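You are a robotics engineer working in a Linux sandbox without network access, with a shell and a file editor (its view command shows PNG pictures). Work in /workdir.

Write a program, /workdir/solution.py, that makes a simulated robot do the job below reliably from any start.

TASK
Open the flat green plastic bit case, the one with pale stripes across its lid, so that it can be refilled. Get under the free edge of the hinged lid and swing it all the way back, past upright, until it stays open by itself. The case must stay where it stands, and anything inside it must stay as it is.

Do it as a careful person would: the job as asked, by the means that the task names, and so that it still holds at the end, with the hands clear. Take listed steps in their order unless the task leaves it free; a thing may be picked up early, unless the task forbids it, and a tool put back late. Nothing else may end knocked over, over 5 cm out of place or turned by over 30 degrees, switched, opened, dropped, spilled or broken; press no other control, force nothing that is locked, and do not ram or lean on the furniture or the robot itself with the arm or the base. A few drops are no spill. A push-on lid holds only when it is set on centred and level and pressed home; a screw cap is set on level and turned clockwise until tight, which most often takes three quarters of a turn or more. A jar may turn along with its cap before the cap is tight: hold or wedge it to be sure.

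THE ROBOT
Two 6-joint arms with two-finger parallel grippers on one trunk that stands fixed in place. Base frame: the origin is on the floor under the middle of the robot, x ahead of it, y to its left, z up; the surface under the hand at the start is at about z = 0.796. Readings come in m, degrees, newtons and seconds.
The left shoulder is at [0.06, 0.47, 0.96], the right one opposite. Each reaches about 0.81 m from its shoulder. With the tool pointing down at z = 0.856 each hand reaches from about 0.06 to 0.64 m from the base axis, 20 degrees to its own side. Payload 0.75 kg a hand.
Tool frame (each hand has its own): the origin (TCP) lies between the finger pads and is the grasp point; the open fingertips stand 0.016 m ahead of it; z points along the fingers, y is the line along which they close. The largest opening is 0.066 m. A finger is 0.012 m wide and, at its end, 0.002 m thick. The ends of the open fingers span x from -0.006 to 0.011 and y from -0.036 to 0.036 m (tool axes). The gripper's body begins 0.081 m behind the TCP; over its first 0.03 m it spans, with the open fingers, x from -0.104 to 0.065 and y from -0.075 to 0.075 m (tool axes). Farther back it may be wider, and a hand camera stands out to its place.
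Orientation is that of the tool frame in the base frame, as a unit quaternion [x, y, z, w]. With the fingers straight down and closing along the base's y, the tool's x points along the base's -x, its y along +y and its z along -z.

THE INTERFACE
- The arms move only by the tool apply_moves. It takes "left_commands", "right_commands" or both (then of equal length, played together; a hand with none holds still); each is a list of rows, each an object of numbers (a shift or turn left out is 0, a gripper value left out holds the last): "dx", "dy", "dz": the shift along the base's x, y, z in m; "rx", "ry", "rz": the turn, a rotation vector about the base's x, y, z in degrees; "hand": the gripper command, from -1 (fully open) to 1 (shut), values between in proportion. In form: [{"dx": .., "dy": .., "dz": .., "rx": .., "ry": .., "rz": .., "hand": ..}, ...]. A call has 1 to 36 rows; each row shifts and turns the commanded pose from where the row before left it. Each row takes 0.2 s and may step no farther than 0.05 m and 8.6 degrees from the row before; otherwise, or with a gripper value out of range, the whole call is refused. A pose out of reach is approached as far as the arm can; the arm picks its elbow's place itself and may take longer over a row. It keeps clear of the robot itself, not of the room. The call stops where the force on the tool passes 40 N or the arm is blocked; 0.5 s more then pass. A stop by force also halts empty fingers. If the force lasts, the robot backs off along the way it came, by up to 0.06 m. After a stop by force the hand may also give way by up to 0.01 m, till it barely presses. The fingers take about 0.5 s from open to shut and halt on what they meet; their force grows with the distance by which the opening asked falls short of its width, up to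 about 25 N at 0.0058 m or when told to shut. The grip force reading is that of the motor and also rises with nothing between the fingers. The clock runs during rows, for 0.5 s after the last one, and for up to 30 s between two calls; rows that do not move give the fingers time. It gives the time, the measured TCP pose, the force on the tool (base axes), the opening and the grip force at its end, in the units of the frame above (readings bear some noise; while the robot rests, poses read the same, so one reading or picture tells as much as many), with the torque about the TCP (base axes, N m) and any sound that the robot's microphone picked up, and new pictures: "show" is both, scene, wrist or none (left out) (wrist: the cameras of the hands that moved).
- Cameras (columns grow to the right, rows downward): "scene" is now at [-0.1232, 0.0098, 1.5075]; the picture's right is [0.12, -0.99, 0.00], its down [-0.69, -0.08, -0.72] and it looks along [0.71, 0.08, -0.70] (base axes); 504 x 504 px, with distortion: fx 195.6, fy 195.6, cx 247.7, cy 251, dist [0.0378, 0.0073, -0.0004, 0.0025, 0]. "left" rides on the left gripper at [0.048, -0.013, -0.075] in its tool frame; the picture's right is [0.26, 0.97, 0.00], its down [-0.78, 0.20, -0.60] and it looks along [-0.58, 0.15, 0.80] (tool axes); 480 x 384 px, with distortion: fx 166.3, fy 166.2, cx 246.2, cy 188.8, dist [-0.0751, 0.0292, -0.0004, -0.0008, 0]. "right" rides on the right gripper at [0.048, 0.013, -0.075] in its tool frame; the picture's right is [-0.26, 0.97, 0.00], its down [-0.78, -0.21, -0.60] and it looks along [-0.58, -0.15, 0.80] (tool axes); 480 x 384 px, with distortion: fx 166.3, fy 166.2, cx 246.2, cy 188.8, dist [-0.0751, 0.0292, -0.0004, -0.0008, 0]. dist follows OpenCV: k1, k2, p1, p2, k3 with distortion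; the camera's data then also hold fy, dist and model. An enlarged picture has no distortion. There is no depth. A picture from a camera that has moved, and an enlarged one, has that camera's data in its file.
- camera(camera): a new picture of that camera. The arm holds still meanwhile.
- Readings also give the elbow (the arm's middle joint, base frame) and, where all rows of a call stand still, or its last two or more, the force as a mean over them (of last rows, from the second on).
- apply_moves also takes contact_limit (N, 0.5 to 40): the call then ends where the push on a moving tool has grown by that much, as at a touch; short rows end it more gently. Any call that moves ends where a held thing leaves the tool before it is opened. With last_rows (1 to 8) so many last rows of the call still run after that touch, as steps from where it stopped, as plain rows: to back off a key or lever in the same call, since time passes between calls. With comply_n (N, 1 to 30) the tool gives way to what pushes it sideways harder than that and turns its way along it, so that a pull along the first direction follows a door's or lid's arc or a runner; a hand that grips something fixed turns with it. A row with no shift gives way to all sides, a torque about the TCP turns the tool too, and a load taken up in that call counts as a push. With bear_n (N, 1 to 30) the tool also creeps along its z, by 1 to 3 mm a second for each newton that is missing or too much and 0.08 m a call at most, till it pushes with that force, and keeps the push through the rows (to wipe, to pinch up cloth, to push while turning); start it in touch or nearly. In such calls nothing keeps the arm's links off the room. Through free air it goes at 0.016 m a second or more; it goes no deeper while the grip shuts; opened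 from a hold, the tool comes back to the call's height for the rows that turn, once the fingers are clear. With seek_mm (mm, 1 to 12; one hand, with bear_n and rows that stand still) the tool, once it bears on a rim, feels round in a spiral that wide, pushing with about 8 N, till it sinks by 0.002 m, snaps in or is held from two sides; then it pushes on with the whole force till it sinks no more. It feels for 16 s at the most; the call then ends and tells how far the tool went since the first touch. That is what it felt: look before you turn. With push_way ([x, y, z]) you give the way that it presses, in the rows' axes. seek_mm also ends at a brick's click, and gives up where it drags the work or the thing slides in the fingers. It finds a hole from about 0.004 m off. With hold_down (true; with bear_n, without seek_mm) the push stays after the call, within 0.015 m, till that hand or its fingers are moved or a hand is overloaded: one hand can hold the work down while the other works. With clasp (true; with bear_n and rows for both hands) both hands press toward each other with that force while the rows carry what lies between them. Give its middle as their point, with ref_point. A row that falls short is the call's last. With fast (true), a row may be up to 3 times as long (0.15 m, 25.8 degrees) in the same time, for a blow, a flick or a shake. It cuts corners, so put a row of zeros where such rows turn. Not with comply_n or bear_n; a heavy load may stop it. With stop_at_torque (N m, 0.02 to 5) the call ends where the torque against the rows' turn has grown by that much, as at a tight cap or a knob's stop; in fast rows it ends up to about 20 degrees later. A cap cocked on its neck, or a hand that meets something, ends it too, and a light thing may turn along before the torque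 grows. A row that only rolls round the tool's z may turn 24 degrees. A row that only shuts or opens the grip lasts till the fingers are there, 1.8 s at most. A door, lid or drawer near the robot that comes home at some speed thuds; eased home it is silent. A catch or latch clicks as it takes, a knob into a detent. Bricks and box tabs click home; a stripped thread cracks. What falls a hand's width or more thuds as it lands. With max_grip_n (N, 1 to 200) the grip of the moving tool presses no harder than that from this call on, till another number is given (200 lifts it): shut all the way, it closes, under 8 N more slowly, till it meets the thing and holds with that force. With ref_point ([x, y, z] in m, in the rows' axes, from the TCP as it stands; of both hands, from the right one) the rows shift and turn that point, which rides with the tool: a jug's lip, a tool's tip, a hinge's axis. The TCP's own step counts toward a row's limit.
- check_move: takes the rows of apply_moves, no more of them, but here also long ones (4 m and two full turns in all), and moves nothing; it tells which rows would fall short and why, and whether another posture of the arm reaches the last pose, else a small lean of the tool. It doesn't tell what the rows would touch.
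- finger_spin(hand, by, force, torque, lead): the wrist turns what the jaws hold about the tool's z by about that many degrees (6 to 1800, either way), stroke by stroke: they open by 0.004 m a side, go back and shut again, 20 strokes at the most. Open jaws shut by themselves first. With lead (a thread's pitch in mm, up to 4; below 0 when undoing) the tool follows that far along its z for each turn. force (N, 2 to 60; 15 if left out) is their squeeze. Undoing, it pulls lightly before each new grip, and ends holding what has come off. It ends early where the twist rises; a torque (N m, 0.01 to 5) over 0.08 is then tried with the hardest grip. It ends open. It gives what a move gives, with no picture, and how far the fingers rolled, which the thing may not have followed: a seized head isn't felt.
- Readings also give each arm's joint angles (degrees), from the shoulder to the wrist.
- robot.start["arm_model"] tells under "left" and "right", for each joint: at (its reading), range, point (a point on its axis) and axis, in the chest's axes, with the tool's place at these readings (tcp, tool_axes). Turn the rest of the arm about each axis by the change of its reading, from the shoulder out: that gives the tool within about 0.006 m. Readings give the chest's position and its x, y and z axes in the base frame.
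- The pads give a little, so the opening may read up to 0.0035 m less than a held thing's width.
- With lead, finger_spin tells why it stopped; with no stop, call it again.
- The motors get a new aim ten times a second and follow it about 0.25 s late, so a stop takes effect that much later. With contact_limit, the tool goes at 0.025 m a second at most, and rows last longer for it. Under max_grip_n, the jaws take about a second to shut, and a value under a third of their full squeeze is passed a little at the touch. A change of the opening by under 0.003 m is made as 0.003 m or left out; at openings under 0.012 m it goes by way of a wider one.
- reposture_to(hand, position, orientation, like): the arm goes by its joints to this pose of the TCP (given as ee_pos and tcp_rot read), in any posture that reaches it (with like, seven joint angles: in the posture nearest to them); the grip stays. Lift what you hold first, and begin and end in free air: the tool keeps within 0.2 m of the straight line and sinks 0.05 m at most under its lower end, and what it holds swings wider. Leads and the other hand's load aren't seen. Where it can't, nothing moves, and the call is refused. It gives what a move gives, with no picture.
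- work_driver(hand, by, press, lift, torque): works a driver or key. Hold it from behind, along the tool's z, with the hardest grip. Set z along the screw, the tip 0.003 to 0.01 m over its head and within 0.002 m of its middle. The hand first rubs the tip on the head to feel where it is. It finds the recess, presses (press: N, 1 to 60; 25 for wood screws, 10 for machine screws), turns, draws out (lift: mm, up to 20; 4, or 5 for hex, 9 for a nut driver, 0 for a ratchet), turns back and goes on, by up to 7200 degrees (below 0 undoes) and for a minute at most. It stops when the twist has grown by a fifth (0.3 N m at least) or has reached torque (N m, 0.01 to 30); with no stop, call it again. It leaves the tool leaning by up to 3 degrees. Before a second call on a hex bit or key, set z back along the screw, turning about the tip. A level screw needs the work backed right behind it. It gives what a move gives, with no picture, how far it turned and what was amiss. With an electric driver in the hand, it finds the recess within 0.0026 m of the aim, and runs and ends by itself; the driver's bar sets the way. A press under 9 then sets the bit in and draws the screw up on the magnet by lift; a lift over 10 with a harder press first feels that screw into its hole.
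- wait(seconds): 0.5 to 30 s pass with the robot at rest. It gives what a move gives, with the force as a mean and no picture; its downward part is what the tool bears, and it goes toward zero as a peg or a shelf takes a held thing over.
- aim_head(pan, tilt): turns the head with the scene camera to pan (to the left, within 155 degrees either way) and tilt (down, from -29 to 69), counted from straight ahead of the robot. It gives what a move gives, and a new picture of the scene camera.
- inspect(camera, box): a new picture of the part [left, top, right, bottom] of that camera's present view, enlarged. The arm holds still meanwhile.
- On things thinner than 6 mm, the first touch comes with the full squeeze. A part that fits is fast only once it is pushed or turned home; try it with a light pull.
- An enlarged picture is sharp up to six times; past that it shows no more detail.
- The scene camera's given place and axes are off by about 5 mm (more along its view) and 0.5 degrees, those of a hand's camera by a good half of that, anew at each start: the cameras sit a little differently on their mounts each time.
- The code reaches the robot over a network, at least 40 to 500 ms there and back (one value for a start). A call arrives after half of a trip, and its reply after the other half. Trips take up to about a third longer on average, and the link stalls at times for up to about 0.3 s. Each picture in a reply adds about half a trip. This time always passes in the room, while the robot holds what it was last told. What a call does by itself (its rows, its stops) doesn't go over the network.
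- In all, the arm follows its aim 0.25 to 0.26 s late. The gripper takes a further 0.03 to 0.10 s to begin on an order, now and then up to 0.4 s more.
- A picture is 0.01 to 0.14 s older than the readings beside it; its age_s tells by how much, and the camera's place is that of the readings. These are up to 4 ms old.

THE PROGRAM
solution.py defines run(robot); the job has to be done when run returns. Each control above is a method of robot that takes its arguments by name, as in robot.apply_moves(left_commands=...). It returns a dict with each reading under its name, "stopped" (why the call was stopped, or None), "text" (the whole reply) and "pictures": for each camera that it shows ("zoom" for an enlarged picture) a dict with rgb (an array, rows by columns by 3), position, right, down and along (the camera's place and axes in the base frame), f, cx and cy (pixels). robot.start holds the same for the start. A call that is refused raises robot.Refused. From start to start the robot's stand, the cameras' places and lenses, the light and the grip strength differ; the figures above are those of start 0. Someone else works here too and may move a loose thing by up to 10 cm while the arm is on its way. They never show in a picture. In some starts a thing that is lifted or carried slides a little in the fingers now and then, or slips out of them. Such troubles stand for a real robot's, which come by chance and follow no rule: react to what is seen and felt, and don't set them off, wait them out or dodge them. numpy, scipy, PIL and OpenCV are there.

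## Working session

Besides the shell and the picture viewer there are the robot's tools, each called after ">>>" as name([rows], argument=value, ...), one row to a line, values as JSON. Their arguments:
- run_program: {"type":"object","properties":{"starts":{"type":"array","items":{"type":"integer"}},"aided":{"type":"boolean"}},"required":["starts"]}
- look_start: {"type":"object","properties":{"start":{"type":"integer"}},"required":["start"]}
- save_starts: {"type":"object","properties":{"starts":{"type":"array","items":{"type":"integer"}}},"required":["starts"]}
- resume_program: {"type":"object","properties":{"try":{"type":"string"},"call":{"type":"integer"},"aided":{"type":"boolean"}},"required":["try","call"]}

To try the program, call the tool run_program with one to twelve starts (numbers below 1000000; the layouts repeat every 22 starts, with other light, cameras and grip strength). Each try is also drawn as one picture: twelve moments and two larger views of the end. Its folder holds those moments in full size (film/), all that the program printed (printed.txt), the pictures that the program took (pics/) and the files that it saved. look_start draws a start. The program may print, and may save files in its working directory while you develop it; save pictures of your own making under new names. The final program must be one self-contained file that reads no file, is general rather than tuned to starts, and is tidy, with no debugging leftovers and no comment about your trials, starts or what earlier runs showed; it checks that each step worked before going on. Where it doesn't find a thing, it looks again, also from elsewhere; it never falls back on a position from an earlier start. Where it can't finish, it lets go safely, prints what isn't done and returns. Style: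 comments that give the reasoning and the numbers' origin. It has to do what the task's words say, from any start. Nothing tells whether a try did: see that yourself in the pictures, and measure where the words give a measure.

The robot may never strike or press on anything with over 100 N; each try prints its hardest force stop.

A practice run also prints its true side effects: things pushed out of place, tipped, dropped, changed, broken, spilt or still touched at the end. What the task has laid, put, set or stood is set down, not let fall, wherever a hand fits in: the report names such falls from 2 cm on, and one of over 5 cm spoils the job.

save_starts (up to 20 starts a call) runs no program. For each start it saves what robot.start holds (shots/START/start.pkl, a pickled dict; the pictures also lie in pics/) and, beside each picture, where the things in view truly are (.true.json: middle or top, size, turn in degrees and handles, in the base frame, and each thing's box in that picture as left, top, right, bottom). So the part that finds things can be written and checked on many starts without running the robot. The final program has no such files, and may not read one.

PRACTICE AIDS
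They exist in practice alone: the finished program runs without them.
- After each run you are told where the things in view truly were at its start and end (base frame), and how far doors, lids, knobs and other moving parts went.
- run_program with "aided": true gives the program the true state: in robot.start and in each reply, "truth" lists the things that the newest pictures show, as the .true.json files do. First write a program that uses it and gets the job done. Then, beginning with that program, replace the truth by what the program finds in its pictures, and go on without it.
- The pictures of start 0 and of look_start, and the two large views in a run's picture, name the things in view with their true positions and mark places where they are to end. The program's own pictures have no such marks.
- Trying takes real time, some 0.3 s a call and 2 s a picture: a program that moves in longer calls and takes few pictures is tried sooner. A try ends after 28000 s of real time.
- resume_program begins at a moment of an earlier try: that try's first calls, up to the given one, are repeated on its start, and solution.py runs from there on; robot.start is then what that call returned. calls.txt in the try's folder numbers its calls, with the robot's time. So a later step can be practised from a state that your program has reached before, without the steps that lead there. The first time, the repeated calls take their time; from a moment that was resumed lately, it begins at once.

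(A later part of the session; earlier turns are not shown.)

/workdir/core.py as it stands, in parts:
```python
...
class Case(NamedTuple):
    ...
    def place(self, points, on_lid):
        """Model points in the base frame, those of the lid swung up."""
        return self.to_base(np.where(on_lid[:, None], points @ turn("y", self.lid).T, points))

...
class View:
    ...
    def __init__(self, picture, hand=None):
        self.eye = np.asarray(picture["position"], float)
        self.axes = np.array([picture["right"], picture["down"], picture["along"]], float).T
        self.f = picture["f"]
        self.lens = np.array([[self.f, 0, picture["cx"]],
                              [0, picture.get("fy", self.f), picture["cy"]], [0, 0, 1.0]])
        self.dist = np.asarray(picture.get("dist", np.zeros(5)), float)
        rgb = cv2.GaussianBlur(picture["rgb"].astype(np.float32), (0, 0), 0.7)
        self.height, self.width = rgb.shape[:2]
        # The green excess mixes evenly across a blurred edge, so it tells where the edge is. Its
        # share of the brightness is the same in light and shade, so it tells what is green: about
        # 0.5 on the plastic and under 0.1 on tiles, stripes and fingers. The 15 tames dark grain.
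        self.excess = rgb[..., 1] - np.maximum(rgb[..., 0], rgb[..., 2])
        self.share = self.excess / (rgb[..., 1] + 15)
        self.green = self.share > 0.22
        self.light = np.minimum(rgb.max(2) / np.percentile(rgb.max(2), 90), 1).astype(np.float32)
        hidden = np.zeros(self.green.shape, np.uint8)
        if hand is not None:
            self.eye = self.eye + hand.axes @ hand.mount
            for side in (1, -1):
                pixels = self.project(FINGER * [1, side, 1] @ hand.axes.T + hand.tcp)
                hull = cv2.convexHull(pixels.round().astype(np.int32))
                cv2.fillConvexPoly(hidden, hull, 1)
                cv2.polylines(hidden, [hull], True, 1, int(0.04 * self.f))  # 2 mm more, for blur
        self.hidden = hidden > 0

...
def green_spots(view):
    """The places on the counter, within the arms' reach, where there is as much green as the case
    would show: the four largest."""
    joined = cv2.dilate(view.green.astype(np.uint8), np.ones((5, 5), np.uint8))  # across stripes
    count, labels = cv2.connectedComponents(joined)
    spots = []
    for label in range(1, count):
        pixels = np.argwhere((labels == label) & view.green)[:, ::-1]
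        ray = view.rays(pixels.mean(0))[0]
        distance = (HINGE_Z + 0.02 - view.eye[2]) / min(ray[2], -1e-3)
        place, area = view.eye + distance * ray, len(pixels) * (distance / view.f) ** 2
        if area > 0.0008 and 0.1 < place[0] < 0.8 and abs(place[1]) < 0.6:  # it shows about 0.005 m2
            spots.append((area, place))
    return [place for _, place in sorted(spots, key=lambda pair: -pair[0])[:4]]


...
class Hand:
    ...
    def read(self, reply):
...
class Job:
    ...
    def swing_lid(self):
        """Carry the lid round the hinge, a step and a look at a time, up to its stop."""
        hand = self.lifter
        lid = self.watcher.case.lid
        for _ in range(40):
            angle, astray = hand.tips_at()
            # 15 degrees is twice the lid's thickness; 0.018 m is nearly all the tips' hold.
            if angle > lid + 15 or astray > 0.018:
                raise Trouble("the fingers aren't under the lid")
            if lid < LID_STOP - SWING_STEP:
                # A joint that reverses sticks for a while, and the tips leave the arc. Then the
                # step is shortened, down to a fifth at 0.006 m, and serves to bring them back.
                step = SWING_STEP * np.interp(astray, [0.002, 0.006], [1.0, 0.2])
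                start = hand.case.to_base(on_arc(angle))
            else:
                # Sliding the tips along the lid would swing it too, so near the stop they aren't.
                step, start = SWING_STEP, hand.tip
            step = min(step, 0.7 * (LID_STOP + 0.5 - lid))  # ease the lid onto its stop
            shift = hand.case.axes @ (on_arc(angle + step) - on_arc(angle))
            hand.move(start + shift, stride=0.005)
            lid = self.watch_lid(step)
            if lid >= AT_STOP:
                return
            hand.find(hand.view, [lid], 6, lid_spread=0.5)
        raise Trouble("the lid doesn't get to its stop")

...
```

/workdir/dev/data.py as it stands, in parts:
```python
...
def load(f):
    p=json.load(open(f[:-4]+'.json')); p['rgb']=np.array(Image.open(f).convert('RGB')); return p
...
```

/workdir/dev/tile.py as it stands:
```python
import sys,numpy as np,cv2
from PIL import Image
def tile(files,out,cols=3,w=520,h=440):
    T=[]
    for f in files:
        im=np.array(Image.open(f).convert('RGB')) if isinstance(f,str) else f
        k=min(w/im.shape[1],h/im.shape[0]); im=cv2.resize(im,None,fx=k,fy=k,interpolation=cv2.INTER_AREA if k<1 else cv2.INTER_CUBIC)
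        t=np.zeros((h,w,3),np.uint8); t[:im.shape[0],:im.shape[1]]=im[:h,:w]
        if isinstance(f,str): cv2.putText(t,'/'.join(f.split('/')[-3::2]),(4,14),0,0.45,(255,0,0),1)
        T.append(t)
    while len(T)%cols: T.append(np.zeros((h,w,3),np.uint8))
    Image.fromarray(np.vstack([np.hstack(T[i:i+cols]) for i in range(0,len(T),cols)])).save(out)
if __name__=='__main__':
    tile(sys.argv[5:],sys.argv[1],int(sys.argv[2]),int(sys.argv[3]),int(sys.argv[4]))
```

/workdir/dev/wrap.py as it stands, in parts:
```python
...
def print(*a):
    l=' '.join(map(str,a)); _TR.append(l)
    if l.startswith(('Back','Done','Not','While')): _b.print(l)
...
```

```bash
cd /workdir && python3 - <<'E'
s=open('core.py').read()
def rep(a,b):
    global s
    assert s.count(a)==1,(s.count(a),a)
    s=s.replace(a,b)
rep('''            # 15 degrees is twice the lid's thickness; 0.018 m is nearly all the tips' hold.
''','''            # 15 degrees is three times the lid's thickness; 0.018 m is nearly all the tips' hold.
''')
rep('''        if area > 0.0008 and 0.1 < place[0] < 0.8 and abs(place[1]) < 0.6:  # it shows about 0.005 m2
''','''        # The case shows about 0.005 m2 of green; a sixth of that will do, as a hand may hide some.
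        if area > 0.0008 and 0.1 < place[0] < 0.8 and abs(place[1]) < 0.6:
''')
rep('''        self.light = np.minimum(''','''        # Brightness as a share of the counter's, so that it doesn't depend on the exposure.
        self.light = np.minimum(''')
open('core.py','w').write(s)
E
awk 'length>101{print FILENAME": "FNR": "length}' core.py; cp core.py solution.py; python3 -c "import solution"; grep -nE "open\(|pickle|truth|start [0-9]" solution.py; md5sum solution.py
```

```text
core.py: 308: 102
6c8b71c859556be6d5791a4e9b7c6897  solution.py
```

>>> run_program(starts=[1001,1002,1003,1004,1005,1006,1007,1008,1009,1010,1011,1012])

```text
start 1001: the program ran to its end; ended at 121 s after 65 calls; force stops 0; side effects: none; picture: runs/013_start1001/film.png
truly, at the start (base frame, m): bit case lid middle [0.354, -0.002, 0.845], turned to 21.3 degrees (shut 0.0, open 100.0); solder spool middle [0.342, 0.013, 0.822], turned -90.0 degrees; green bit case middle [0.35, 0.0, 0.805], turned -90.0 degrees; soldering iron cord middle [0.523, 0.253, 0.805]; blue rag middle [0.579, 0.23, 0.81], its own corners [[0.61, 0.292, 0.797], [0.695, 0.174, 0.817], [0.592, 0.205, 0.834], [0.476, 0.336, 0.8]], 27% lying open; black test probe middle [0.483, -0.199, 0.802], turned 91.0 degrees; red test probe middle [0.519, -0.214, 0.802], turned 87.0 degrees; cream power strip middle [0.659, 0.103, 0.813], turned -147.0 degrees; teal soldering iron middle [0.669, 0.35, 0.815], turned 0.0 degrees
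truly, at the end (base frame, m): bit case lid middle [0.433, -0.002, 0.881], turned to 100.0 degrees (shut 0.0, open 100.0); black test probe middle [0.483, -0.199, 0.802], turned 91.0 degrees; soldering iron cord middle [0.523, 0.253, 0.805]; red test probe middle [0.519, -0.214, 0.802], turned 87.0 degrees; solder spool middle [0.343, 0.013, 0.822], turned -90.0 degrees; green bit case middle [0.35, 0.0, 0.805], turned -90.0 degrees; blue rag middle [0.579, 0.23, 0.81], its own corners [[0.61, 0.292, 0.797], [0.695, 0.174, 0.817], [0.592, 0.205, 0.834], [0.476, 0.336, 0.8]], 27% lying open; black test lead middle [0.488, -0.508, 0.799]; blue test lead middle [0.515, -0.513, 0.799]; teal soldering iron middle [0.669, 0.35, 0.815], turned 0.0 degrees
truly, parts that move: bit case lid turns from 0 (shut) to 100 (open) degrees: 21.3 at the start, 21.3 to 100 on the way, 100 at the end
Done: the lid stands open by itself at 100 degrees.

start 1002: the program ran to its end; ended at 89 s after 55 calls; force stops 0; side effects: none; picture: runs/013_start1002/film.png
truly, at the start (base frame, m): bit case lid middle [0.404, -0.002, 0.845], turned to 21.3 degrees (shut 0.0, open 100.0); solder spool middle [0.392, 0.013, 0.822], turned -90.0 degrees; green bit case middle [0.4, 0.0, 0.805], turned -90.0 degrees; black test probe middle [0.533, -0.199, 0.802], turned 91.0 degrees; red test probe middle [0.569, -0.214, 0.802], turned 87.0 degrees; soldering iron cord middle [0.573, 0.253, 0.805]; blue rag middle [0.629, 0.23, 0.81], its own corners [[0.66, 0.292, 0.797], [0.744, 0.174, 0.817], [0.642, 0.205, 0.834], [0.525, 0.336, 0.8]], 27% lying open
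truly, at the end (base frame, m): bit case lid middle [0.482, -0.002, 0.881], turned to 99.6 degrees (shut 0.0, open 100.0); black test probe middle [0.533, -0.199, 0.802], turned 91.0 degrees; solder spool middle [0.393, 0.013, 0.822], turned -90.0 degrees; soldering iron cord middle [0.573, 0.253, 0.805]; green bit case middle [0.4, 0.0, 0.805], turned -90.0 degrees; red test probe middle [0.569, -0.214, 0.802], turned 87.0 degrees; blue rag middle [0.629, 0.23, 0.81], its own corners [[0.66, 0.292, 0.797], [0.744, 0.174, 0.817], [0.642, 0.205, 0.834], [0.525, 0.336, 0.8]], 27% lying open; black test lead middle [0.538, -0.508, 0.799]
truly, parts that move: bit case lid turns from 0 (shut) to 100 (open) degrees: 21.3 at the start, 21.3 to 99.6 on the way, 99.6 at the end
Done: the lid stands open by itself at 100 degrees.

start 1003: the program ran to its end; ended at 96 s after 59 calls; force stops 0; side effects: none; picture: runs/013_start1003/film.png
truly, at the start (base frame, m): bit case lid middle [0.354, 0.048, 0.845], turned to 21.3 degrees (shut 0.0, open 100.0); solder spool middle [0.342, 0.063, 0.822], turned -90.0 degrees; green bit case middle [0.35, 0.05, 0.805], turned -90.0 degrees; black test probe middle [0.483, -0.149, 0.802], turned 91.0 degrees; red test probe middle [0.519, -0.164, 0.802], turned 87.0 degrees; soldering iron cord middle [0.523, 0.303, 0.805]; blue rag middle [0.579, 0.28, 0.81], its own corners [[0.61, 0.342, 0.797], [0.694, 0.224, 0.817], [0.592, 0.255, 0.834], [0.475, 0.386, 0.8]], 27% lying open; cream power strip middle [0.659, 0.153, 0.813], turned -147.0 degrees
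truly, at the end (base frame, m): bit case lid middle [0.432, 0.048, 0.881], turned to 99.6 degrees (shut 0.0, open 100.0); solder spool middle [0.343, 0.063, 0.822], turned -90.0 degrees; black test probe middle [0.483, -0.149, 0.802], turned 91.0 degrees; green bit case middle [0.35, 0.05, 0.805], turned -90.0 degrees; red test probe middle [0.519, -0.164, 0.802], turned 87.0 degrees; soldering iron cord middle [0.523, 0.303, 0.805]; black test lead middle [0.488, -0.458, 0.799]; blue test lead middle [0.515, -0.463, 0.799]; blue rag middle [0.579, 0.28, 0.81], its own corners [[0.61, 0.342, 0.797], [0.694, 0.224, 0.817], [0.592, 0.255, 0.834], [0.475, 0.386, 0.8]], 27% lying open
truly, parts that move: bit case lid turns from 0 (shut) to 100 (open) degrees: 21.3 at the start, 21.3 to 99.6 on the way, 99.6 at the end
Done: the lid stands open by itself at 100 degrees.

start 1004: the program ran to its end; ended at 97 s after 55 calls; force stops 0; side effects: none; picture: runs/013_start1004/film.png
truly, at the start (base frame, m): bit case lid middle [0.354, -0.002, 0.845], turned to 21.3 degrees (shut 0.0, open 100.0); solder spool middle [0.342, 0.013, 0.822], turned -90.0 degrees; green bit case middle [0.35, 0.0, 0.805], turned -90.0 degrees; black test probe middle [0.483, -0.199, 0.802], turned 91.0 degrees; red test probe middle [0.519, -0.214, 0.802], turned 87.0 degrees; soldering iron cord middle [0.523, 0.253, 0.805]; blue rag middle [0.579, 0.23, 0.81], its own corners [[0.61, 0.292, 0.797], [0.694, 0.174, 0.817], [0.592, 0.205, 0.834], [0.475, 0.336, 0.8]], 27% lying open; cream power strip middle [0.659, 0.103, 0.813], turned -147.0 degrees; soldering iron plug middle [0.712, 0.134, 0.823], turned -147.0 degrees; teal soldering iron middle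 [0.669, 0.35, 0.815], turned 0.0 degrees
truly, at the end (base frame, m): bit case lid middle [0.433, -0.002, 0.881], turned to 100.0 degrees (shut 0.0, open 100.0); black test probe middle [0.483, -0.199, 0.802], turned 91.0 degrees; soldering iron cord middle [0.523, 0.253, 0.805]; red test probe middle [0.519, -0.214, 0.802], turned 87.0 degrees; solder spool middle [0.343, 0.013, 0.822], turned -90.0 degrees; green bit case middle [0.35, 0.0, 0.805], turned -90.0 degrees; blue rag middle [0.579, 0.23, 0.81], its own corners [[0.61, 0.292, 0.797], [0.694, 0.174, 0.817], [0.592, 0.205, 0.834], [0.475, 0.336, 0.8]], 27% lying open; black test lead middle [0.488, -0.508, 0.799]; blue test lead middle [0.515, -0.513, 0.799]; teal soldering iron middle [0.669, 0.35, 0.815], turned 0.0 degrees
truly, parts that move: bit case lid turns from 0 (shut) to 100 (open) degrees: 21.3 at the start, 21.3 to 100 on the way, 100 at the end
Done: the lid stands open by itself at 100 degrees.

start 1005: the program ran to its end; ended at 86 s after 57 calls; force stops 0; side effects: none; picture: runs/013_start1005/film.png
truly, at the start (base frame, m): bit case lid middle [0.354, 0.048, 0.845], turned to 21.3 degrees (shut 0.0, open 100.0); solder spool middle [0.342, 0.063, 0.822], turned -90.0 degrees; green bit case middle [0.35, 0.05, 0.805], turned -90.0 degrees; soldering iron cord middle [0.523, 0.303, 0.805]; blue rag middle [0.579, 0.28, 0.81], its own corners [[0.61, 0.342, 0.797], [0.694, 0.224, 0.817], [0.592, 0.255, 0.834], [0.475, 0.386, 0.8]], 27% lying open; black test probe middle [0.483, -0.149, 0.802], turned 91.0 degrees; cream power strip middle [0.659, 0.153, 0.813], turned -147.0 degrees; red test probe middle [0.519, -0.164, 0.802], turned 87.0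 degrees; soldering iron plug middle [0.712, 0.184, 0.823], turned -147.0 degrees; teal soldering iron middle [0.669, 0.4, 0.815], turned 0.0 degrees; soldering iron rest top [0.675, 0.4, 0.799], turned -90.0 degrees
truly, at the end (base frame, m): bit case lid middle [0.432, 0.048, 0.881], turned to 99.5 degrees (shut 0.0, open 100.0); solder spool middle [0.343, 0.063, 0.822], turned -90.0 degrees; black test probe middle [0.483, -0.149, 0.802], turned 91.0 degrees; soldering iron cord middle [0.523, 0.303, 0.805]; green bit case middle [0.35, 0.05, 0.805], turned -90.0 degrees; red test probe middle [0.519, -0.164, 0.802], turned 87.0 degrees; black test lead middle [0.488, -0.458, 0.799]; blue test lead middle [0.515, -0.463, 0.799]; blue rag middle [0.579, 0.28, 0.81], its own corners [[0.61, 0.342, 0.797], [0.694, 0.224, 0.817], [0.592, 0.255, 0.834], [0.475, 0.386, 0.8]], 27% lying open; blackened glass fuse middle [0.555, 0.499, 0.799], turned -91.0 degrees
truly, parts that move: bit case lid turns from 0 (shut) to 100 (open) degrees: 21.3 at the start, 21.3 to 99.5 on the way, 99.5 at the end
Done: the lid stands open by itself at 100 degrees.

start 1006: the program ran to its end; ended at 86 s after 53 calls; force stops 0; side effects: none; picture: runs/013_start1006/film.png
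truly, at the start (base frame, m): bit case lid middle [0.354, -0.002, 0.845], turned to 21.3 degrees (shut 0.0, open 100.0); solder spool middle [0.342, 0.013, 0.822], turned -90.0 degrees; green bit case middle [0.35, 0.0, 0.805], turned -90.0 degrees; soldering iron cord middle [0.523, 0.253, 0.805]; blue rag middle [0.579, 0.23, 0.81], its own corners [[0.61, 0.292, 0.797], [0.694, 0.174, 0.817], [0.592, 0.205, 0.834], [0.475, 0.336, 0.8]], 27% lying open; black test probe middle [0.483, -0.199, 0.802], turned 91.0 degrees; red test probe middle [0.519, -0.214, 0.802], turned 87.0 degrees; cream power strip middle [0.659, 0.103, 0.813], turned -147.0 degrees; teal soldering iron middle [0.669, 0.35, 0.815], turned 0.0 degrees; soldering iron plug middle [0.712, 0.134, 0.823], turned -147.0 degrees
truly, at the end (base frame, m): bit case lid middle [0.432, -0.002, 0.881], turned to 99.7 degrees (shut 0.0, open 100.0); black test probe middle [0.483, -0.199, 0.802], turned 91.0 degrees; soldering iron cord middle [0.523, 0.253, 0.805]; solder spool middle [0.343, 0.013, 0.822], turned -90.0 degrees; red test probe middle [0.519, -0.214, 0.802], turned 87.0 degrees; green bit case middle [0.35, 0.0, 0.805], turned -90.0 degrees; blue rag middle [0.579, 0.23, 0.81], its own corners [[0.61, 0.292, 0.797], [0.694, 0.174, 0.817], [0.592, 0.205, 0.834], [0.475, 0.336, 0.8]], 27% lying open; black test lead middle [0.488, -0.508, 0.799]; blue test lead middle [0.515, -0.513, 0.799]; teal soldering iron middle [0.669, 0.35, 0.815], turned 0.0 degrees
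truly, parts that move: bit case lid turns from 0 (shut) to 100 (open) degrees: 21.3 at the start, 21.3 to 99.7 on the way, 99.7 at the end
Done: the lid stands open by itself at 100 degrees.

start 1007: the program ran to its end; ended at 88 s after 61 calls; force stops 0; side effects: none; picture: runs/013_start1007/film.png
truly, at the start (base frame, m): bit case lid middle [0.354, 0.048, 0.845], turned to 21.3 degrees (shut 0.0, open 100.0); solder spool middle [0.342, 0.063, 0.822], turned -90.0 degrees; green bit case middle [0.35, 0.05, 0.805], turned -90.0 degrees; black test probe middle [0.483, -0.149, 0.802], turned 91.0 degrees; red test probe middle [0.519, -0.164, 0.802], turned 87.0 degrees; soldering iron cord middle [0.523, 0.303, 0.805]; blue rag middle [0.579, 0.28, 0.81], its own corners [[0.61, 0.342, 0.797], [0.695, 0.224, 0.817], [0.592, 0.255, 0.834], [0.476, 0.386, 0.8]], 27% lying open; cream power strip middle [0.659, 0.153, 0.813], turned -147.0 degrees
truly, at the end (base frame, m): bit case lid middle [0.433, 0.048, 0.881], turned to 99.8 degrees (shut 0.0, open 100.0); solder spool middle [0.343, 0.063, 0.822], turned -90.0 degrees; black test probe middle [0.483, -0.149, 0.802], turned 91.0 degrees; soldering iron cord middle [0.523, 0.303, 0.805]; green bit case middle [0.35, 0.05, 0.805], turned -90.0 degrees; red test probe middle [0.519, -0.164, 0.802], turned 87.0 degrees; black test lead middle [0.488, -0.458, 0.799]; blue rag middle [0.579, 0.28, 0.81], its own corners [[0.61, 0.342, 0.797], [0.695, 0.224, 0.817], [0.592, 0.255, 0.834], [0.476, 0.386, 0.8]], 27% lying open; blue test lead middle [0.515, -0.463, 0.799]; blackened glass fuse middle [0.555, 0.499, 0.799], turned -91.0 degrees
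truly, parts that move: bit case lid turns from 0 (shut) to 100 (open) degrees: 21.3 at the start, 21.3 to 99.8 on the way, 99.8 at the end
Done: the lid stands open by itself at 100 degrees.

start 1008: the program ran to its end; ended at 104 s after 61 calls; force stops 0; side effects: none; picture: runs/013_start1008/film.png
truly, at the start (base frame, m): bit case lid middle [0.354, -0.002, 0.845], turned to 21.3 degrees (shut 0.0, open 100.0); solder spool middle [0.342, 0.013, 0.822], turned -90.0 degrees; green bit case middle [0.35, 0.0, 0.805], turned -90.0 degrees; black test probe middle [0.483, -0.199, 0.802], turned 91.0 degrees; red test probe middle [0.519, -0.214, 0.802], turned 87.0 degrees; soldering iron cord middle [0.523, 0.253, 0.805]; blue rag middle [0.579, 0.23, 0.81], its own corners [[0.61, 0.292, 0.797], [0.694, 0.174, 0.817], [0.592, 0.205, 0.834], [0.475, 0.336, 0.8]], 27% lying open; cream power strip middle [0.659, 0.103, 0.813], turned -147.0 degrees; teal soldering iron middle [0.669, 0.35, 0.815], turned 0.0 degrees
truly, at the end (base frame, m): bit case lid middle [0.434, -0.001, 0.881], turned to 100.0 degrees (shut 0.0, open 100.0); black test probe middle [0.483, -0.199, 0.802], turned 91.0 degrees; soldering iron cord middle [0.523, 0.253, 0.805]; red test probe middle [0.519, -0.214, 0.802], turned 87.0 degrees; solder spool middle [0.343, 0.013, 0.822], turned -90.0 degrees; green bit case middle [0.351, 0.0, 0.805], turned -90.0 degrees; blue rag middle [0.579, 0.23, 0.81], its own corners [[0.61, 0.292, 0.797], [0.694, 0.174, 0.817], [0.592, 0.205, 0.834], [0.475, 0.336, 0.8]], 27% lying open; black test lead middle [0.488, -0.508, 0.799]; blue test lead middle [0.515, -0.513, 0.799]; teal soldering iron middle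 [0.669, 0.35, 0.815], turned 0.0 degrees
truly, parts that move: bit case lid turns from 0 (shut) to 100 (open) degrees: 21.3 at the start, 21.3 to 100 on the way, 100 at the end
Done: the lid stands open by itself at 100 degrees.

start 1009: the program ran to its end; ended at 90 s after 57 calls; force stops 0; side effects: none; picture: runs/013_start1009/film.png
truly, at the start (base frame, m): bit case lid middle [0.354, -0.002, 0.845], turned to 21.3 degrees (shut 0.0, open 100.0); solder spool middle [0.342, 0.013, 0.822], turned -90.0 degrees; green bit case middle [0.35, 0.0, 0.805], turned -90.0 degrees; soldering iron cord middle [0.523, 0.253, 0.805]; black test probe middle [0.483, -0.199, 0.802], turned 91.0 degrees; blue rag middle [0.579, 0.23, 0.81], its own corners [[0.61, 0.292, 0.797], [0.694, 0.174, 0.817], [0.592, 0.205, 0.834], [0.475, 0.336, 0.8]], 27% lying open; red test probe middle [0.519, -0.214, 0.802], turned 87.0 degrees; cream power strip middle [0.659, 0.103, 0.813], turned -147.0 degrees; teal soldering iron middle [0.669, 0.35, 0.815], turned 0.0 degrees; soldering iron plug middle [0.712, 0.134, 0.823], turned -147.0 degrees
truly, at the end (base frame, m): bit case lid middle [0.433, -0.002, 0.881], turned to 100.0 degrees (shut 0.0, open 100.0); black test probe middle [0.483, -0.199, 0.802], turned 91.0 degrees; soldering iron cord middle [0.523, 0.253, 0.805]; red test probe middle [0.519, -0.214, 0.802], turned 87.0 degrees; solder spool middle [0.343, 0.013, 0.822], turned -90.0 degrees; green bit case middle [0.351, 0.0, 0.805], turned -90.0 degrees; blue rag middle [0.579, 0.23, 0.81], its own corners [[0.61, 0.292, 0.797], [0.694, 0.174, 0.817], [0.592, 0.205, 0.834], [0.475, 0.336, 0.8]], 27% lying open; black test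 lead middle [0.488, -0.508, 0.799]; blue test lead middle [0.515, -0.513, 0.799]; teal soldering iron middle [0.669, 0.35, 0.815], turned 0.0 degrees
truly, parts that move: bit case lid turns from 0 (shut) to 100 (open) degrees: 21.3 at the start, 21.3 to 100 on the way, 100 at the end
Done: the lid stands open by itself at 100 degrees.

start 1010: the program ran to its end; ended at 99 s after 57 calls; force stops 0; side effects: none; picture: runs/013_start1010/film.png
truly, at the start (base frame, m): bit case lid middle [0.354, -0.002, 0.845], turned to 21.3 degrees (shut 0.0, open 100.0); solder spool middle [0.342, 0.013, 0.822], turned -90.0 degrees; green bit case middle [0.35, 0.0, 0.805], turned -90.0 degrees; black test probe middle [0.483, -0.199, 0.802], turned 91.0 degrees; red test probe middle [0.519, -0.214, 0.802], turned 87.0 degrees; soldering iron cord middle [0.523, 0.253, 0.805]; blue rag middle [0.579, 0.23, 0.81], its own corners [[0.61, 0.292, 0.797], [0.695, 0.174, 0.817], [0.592, 0.205, 0.834], [0.476, 0.336, 0.8]], 27% lying open
truly, at the end (base frame, m): bit case lid middle [0.433, -0.002, 0.881], turned to 100.0 degrees (shut 0.0, open 100.0); black test probe middle [0.483, -0.199, 0.802], turned 91.0 degrees; soldering iron cord middle [0.523, 0.253, 0.805]; red test probe middle [0.519, -0.214, 0.802], turned 87.0 degrees; solder spool middle [0.343, 0.013, 0.822], turned -90.0 degrees; green bit case middle [0.35, 0.0, 0.805], turned -90.0 degrees; blue rag middle [0.579, 0.23, 0.81], its own corners [[0.61, 0.292, 0.797], [0.695, 0.174, 0.817], [0.592, 0.205, 0.834], [0.476, 0.336, 0.8]], 27% lying open; black test lead middle [0.488, -0.508, 0.799]; blue test lead middle [0.515, -0.513, 0.799]; teal soldering iron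 middle [0.669, 0.35, 0.815], turned 0.0 degrees
truly, parts that move: bit case lid turns from 0 (shut) to 100 (open) degrees: 21.3 at the start, 21.3 to 100 on the way, 100 at the end
Done: the lid stands open by itself at 100 degrees.

start 1011: the program ran to its end; ended at 90 s after 55 calls; force stops 0; side effects: none; picture: runs/013_start1011/film.png
truly, at the start (base frame, m): bit case lid middle [0.354, -0.002, 0.845], turned to 21.3 degrees (shut 0.0, open 100.0); solder spool middle [0.342, 0.013, 0.822], turned -90.0 degrees; green bit case middle [0.35, 0.0, 0.805], turned -90.0 degrees; black test probe middle [0.483, -0.199, 0.802], turned 91.0 degrees; red test probe middle [0.519, -0.214, 0.802], turned 87.0 degrees; soldering iron cord middle [0.523, 0.253, 0.805]; blue rag middle [0.579, 0.23, 0.81], its own corners [[0.61, 0.292, 0.797], [0.694, 0.174, 0.817], [0.592, 0.205, 0.834], [0.475, 0.336, 0.8]], 27% lying open
truly, at the end (base frame, m): bit case lid middle [0.433, -0.001, 0.881], turned to 99.8 degrees (shut 0.0, open 100.0); black test probe middle [0.483, -0.199, 0.802], turned 91.0 degrees; soldering iron cord middle [0.523, 0.253, 0.805]; solder spool middle [0.343, 0.013, 0.822], turned -90.0 degrees; red test probe middle [0.519, -0.214, 0.802], turned 87.0 degrees; green bit case middle [0.35, 0.0, 0.805], turned -90.0 degrees; blue rag middle [0.579, 0.23, 0.81], its own corners [[0.61, 0.292, 0.797], [0.694, 0.174, 0.817], [0.592, 0.205, 0.834], [0.475, 0.336, 0.8]], 27% lying open; black test lead middle [0.488, -0.508, 0.799]; blue test lead middle [0.515, -0.513, 0.799]
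truly, parts that move: bit case lid turns from 0 (shut) to 100 (open) degrees: 21.3 at the start, 21.3 to 99.8 on the way, 99.8 at the end
Done: the lid stands open by itself at 100 degrees.

start 1012: the program ran to its end; ended at 88 s after 57 calls; force stops 0; side effects: none; picture: runs/013_start1012/film.png
truly, at the start (base frame, m): bit case lid middle [0.404, -0.002, 0.845], turned to 21.3 degrees (shut 0.0, open 100.0); solder spool middle [0.392, 0.013, 0.822], turned -90.0 degrees; green bit case middle [0.4, 0.0, 0.805], turned -90.0 degrees; black test probe middle [0.533, -0.199, 0.802], turned 91.0 degrees; red test probe middle [0.569, -0.214, 0.802], turned 87.0 degrees; soldering iron cord middle [0.573, 0.253, 0.805]; blue rag middle [0.629, 0.23, 0.81], its own corners [[0.66, 0.292, 0.797], [0.745, 0.174, 0.817], [0.642, 0.205, 0.834], [0.526, 0.336, 0.8]], 27% lying open
truly, at the end (base frame, m): bit case lid middle [0.482, -0.002, 0.881], turned to 99.6 degrees (shut 0.0, open 100.0); solder spool middle [0.393, 0.013, 0.822], turned -90.0 degrees; soldering iron cord middle [0.573, 0.253, 0.805]; black test probe middle [0.533, -0.199, 0.802], turned 91.0 degrees; green bit case middle [0.4, 0.0, 0.805], turned -90.0 degrees; red test probe middle [0.569, -0.214, 0.802], turned 87.0 degrees; blue rag middle [0.629, 0.23, 0.81], its own corners [[0.66, 0.292, 0.797], [0.745, 0.174, 0.817], [0.642, 0.205, 0.834], [0.526, 0.336, 0.8]], 27% lying open
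truly, parts that move: bit case lid turns from 0 (shut) to 100 (open) degrees: 21.3 at the start, 21.3 to 99.6 on the way, 99.6 at the end
Done: the lid stands open by itself at 100 degrees.
```

```bash
cd /workdir && python3 - <<'E'
import sys,glob,numpy as np
sys.path.insert(0,'dev')
from tile import tile
from PIL import Image
T=[]
for d in sorted(glob.glob('runs/013_start*')):
    im=np.array(Image.open(sorted(glob.glob(d+'/film/*.png'))[-1]).convert('RGB')); h,w=im.shape[:2]
    T.append(im[int(.30*h):int(.68*h),int(.25*w):int(.85*w)])
tile(T,'dev/o2.png',3,540,345)
E
cut -c1-170 runs/013_start1001/calls.txt | head -40; grep -il "out of reach\|thud" runs/013_*/calls.txt
```

```text
1 0.4 s camera
2 0.9 s inspect
3 10.5 s apply_moves
4 11.2 s inspect
5 14.3 s apply_moves
6 15.1 s inspect
7 17.9 s apply_moves
8 18.6 s inspect
9 20.6 s apply_moves
10 21.2 s inspect
11 23.3 s apply_moves
12 23.9 s inspect
13 26.0 s apply_moves
14 26.7 s inspect
15 29.4 s apply_moves
16 30.0 s inspect
17 32.6 s apply_moves
18 33.2 s inspect
19 35.4 s apply_moves
20 36.0 s inspect
21 39.0 s apply_moves
22 39.7 s inspect
23 41.8 s apply_moves
24 42.4 s inspect
25 45.0 s apply_moves
26 45.7 s inspect
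27 48.4 s apply_moves
28 49.0 s inspect
29 51.7 s apply_moves
30 52.3 s inspect
31 55.0 s apply_moves
32 55.7 s inspect
33 58.3 s apply_moves
34 59.0 s inspect
35 61.7 s apply_moves
36 62.4 s inspect
37 65.2 s apply_moves
38 66.0 s inspect
39 68.8 s apply_moves
40 69.4 s inspect
```

View /workdir/dev/o2.png

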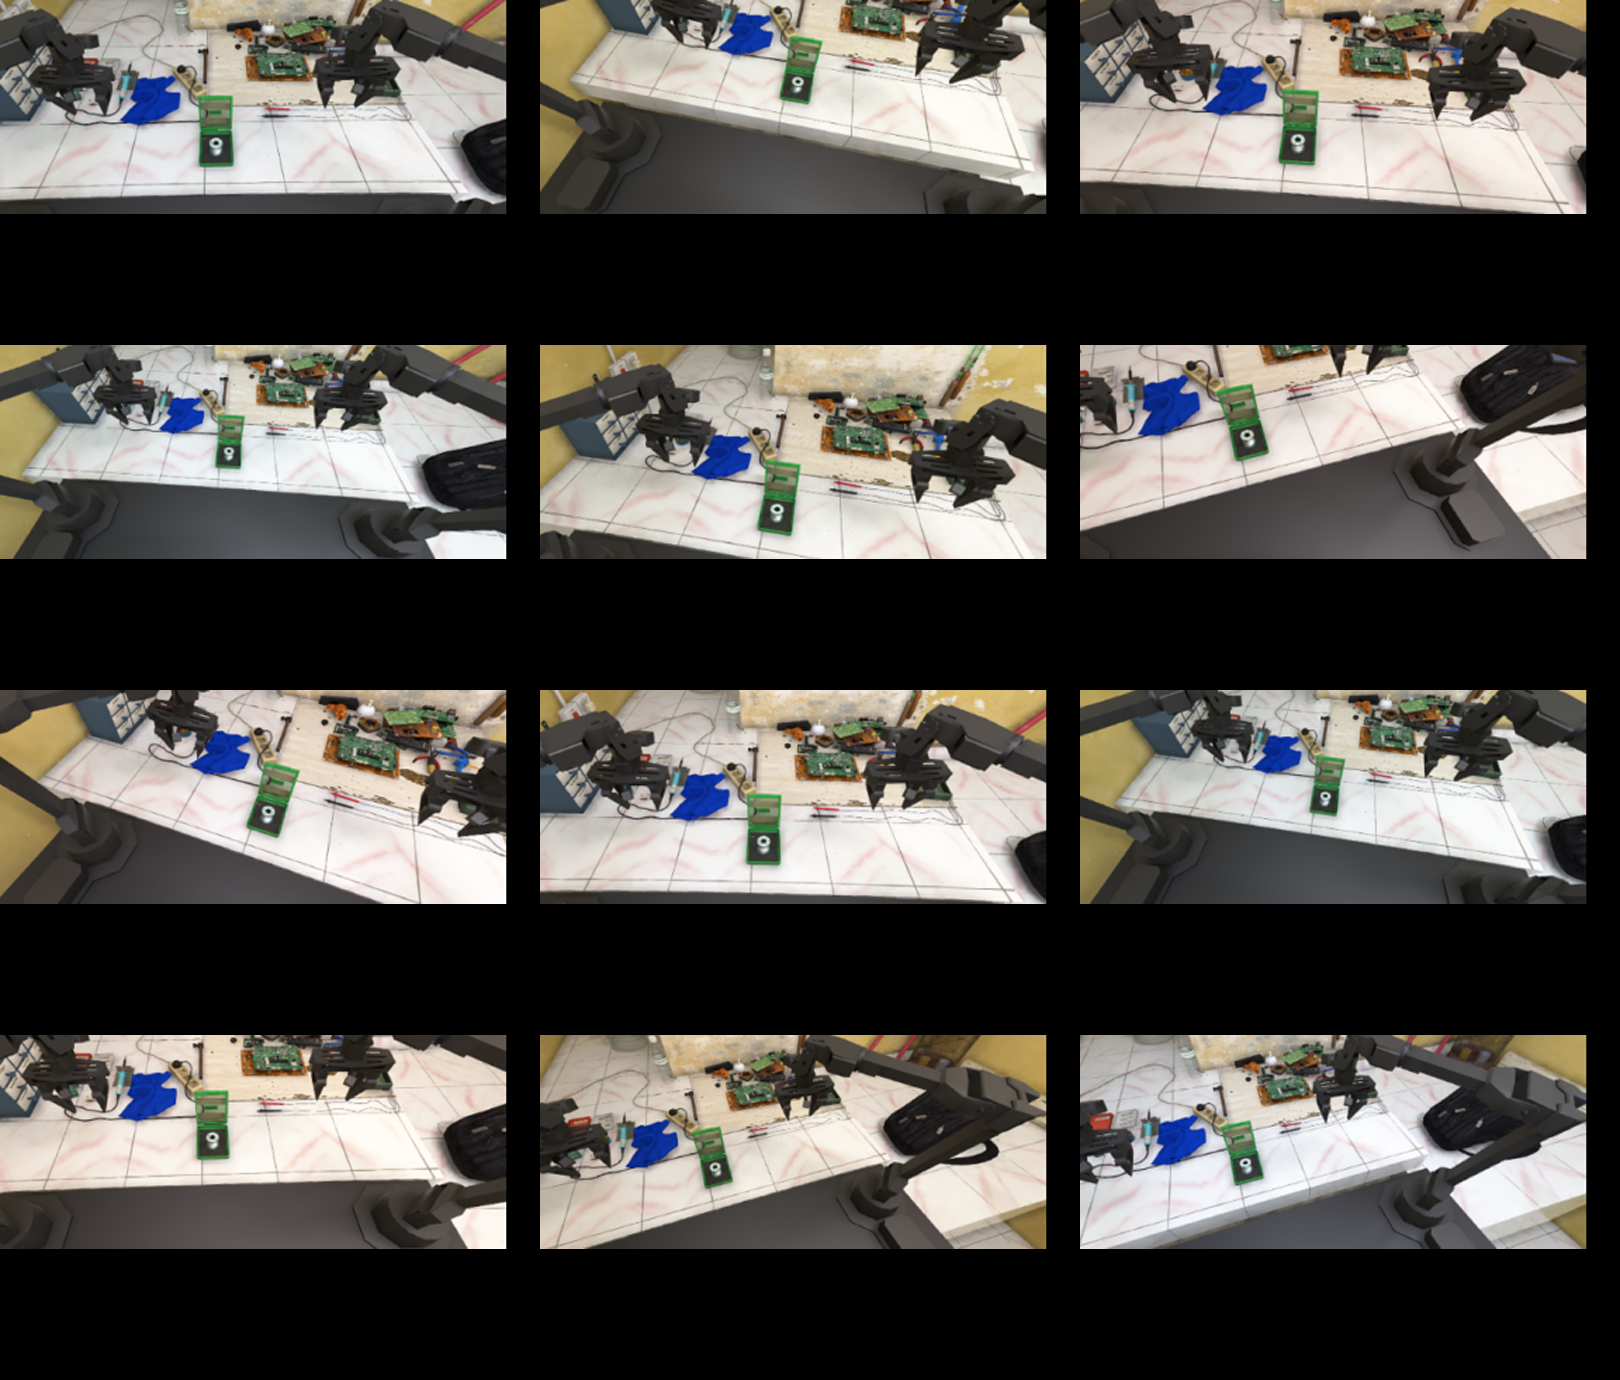

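```bash
cd /workdir && python3 - <<'E'
import glob,json,numpy as np
P=np.array([json.load(open(f))['position'] for f in sorted(glob.glob('runs/013_start1001/pics/*_right.json'))[1:]])
print(' '.join(f'({x:.0f},{y:.0f},{z:.0f})' for x,y,z in np.diff(P,axis=0)*1e3))
E
```

```text
(8,11,-81) (1,-7,-7) (1,-2,0) (1,1,8) (25,5,5) (0,2,-16) (0,-6,-7) (24,-3,-11) (2,4,-0) (3,-2,-0) (1,-2,7) (2,2,9) (5,1,12) (8,-1,10) (8,0,10) (11,0,8) (10,-0,6) (10,1,9) (12,-1,6) (12,1,9) (4,0,1) (5,-0,0) (6,-1,-3) (12,-2,-2) (11,2,1) (11,0,-1) (3,-0,-1)
```

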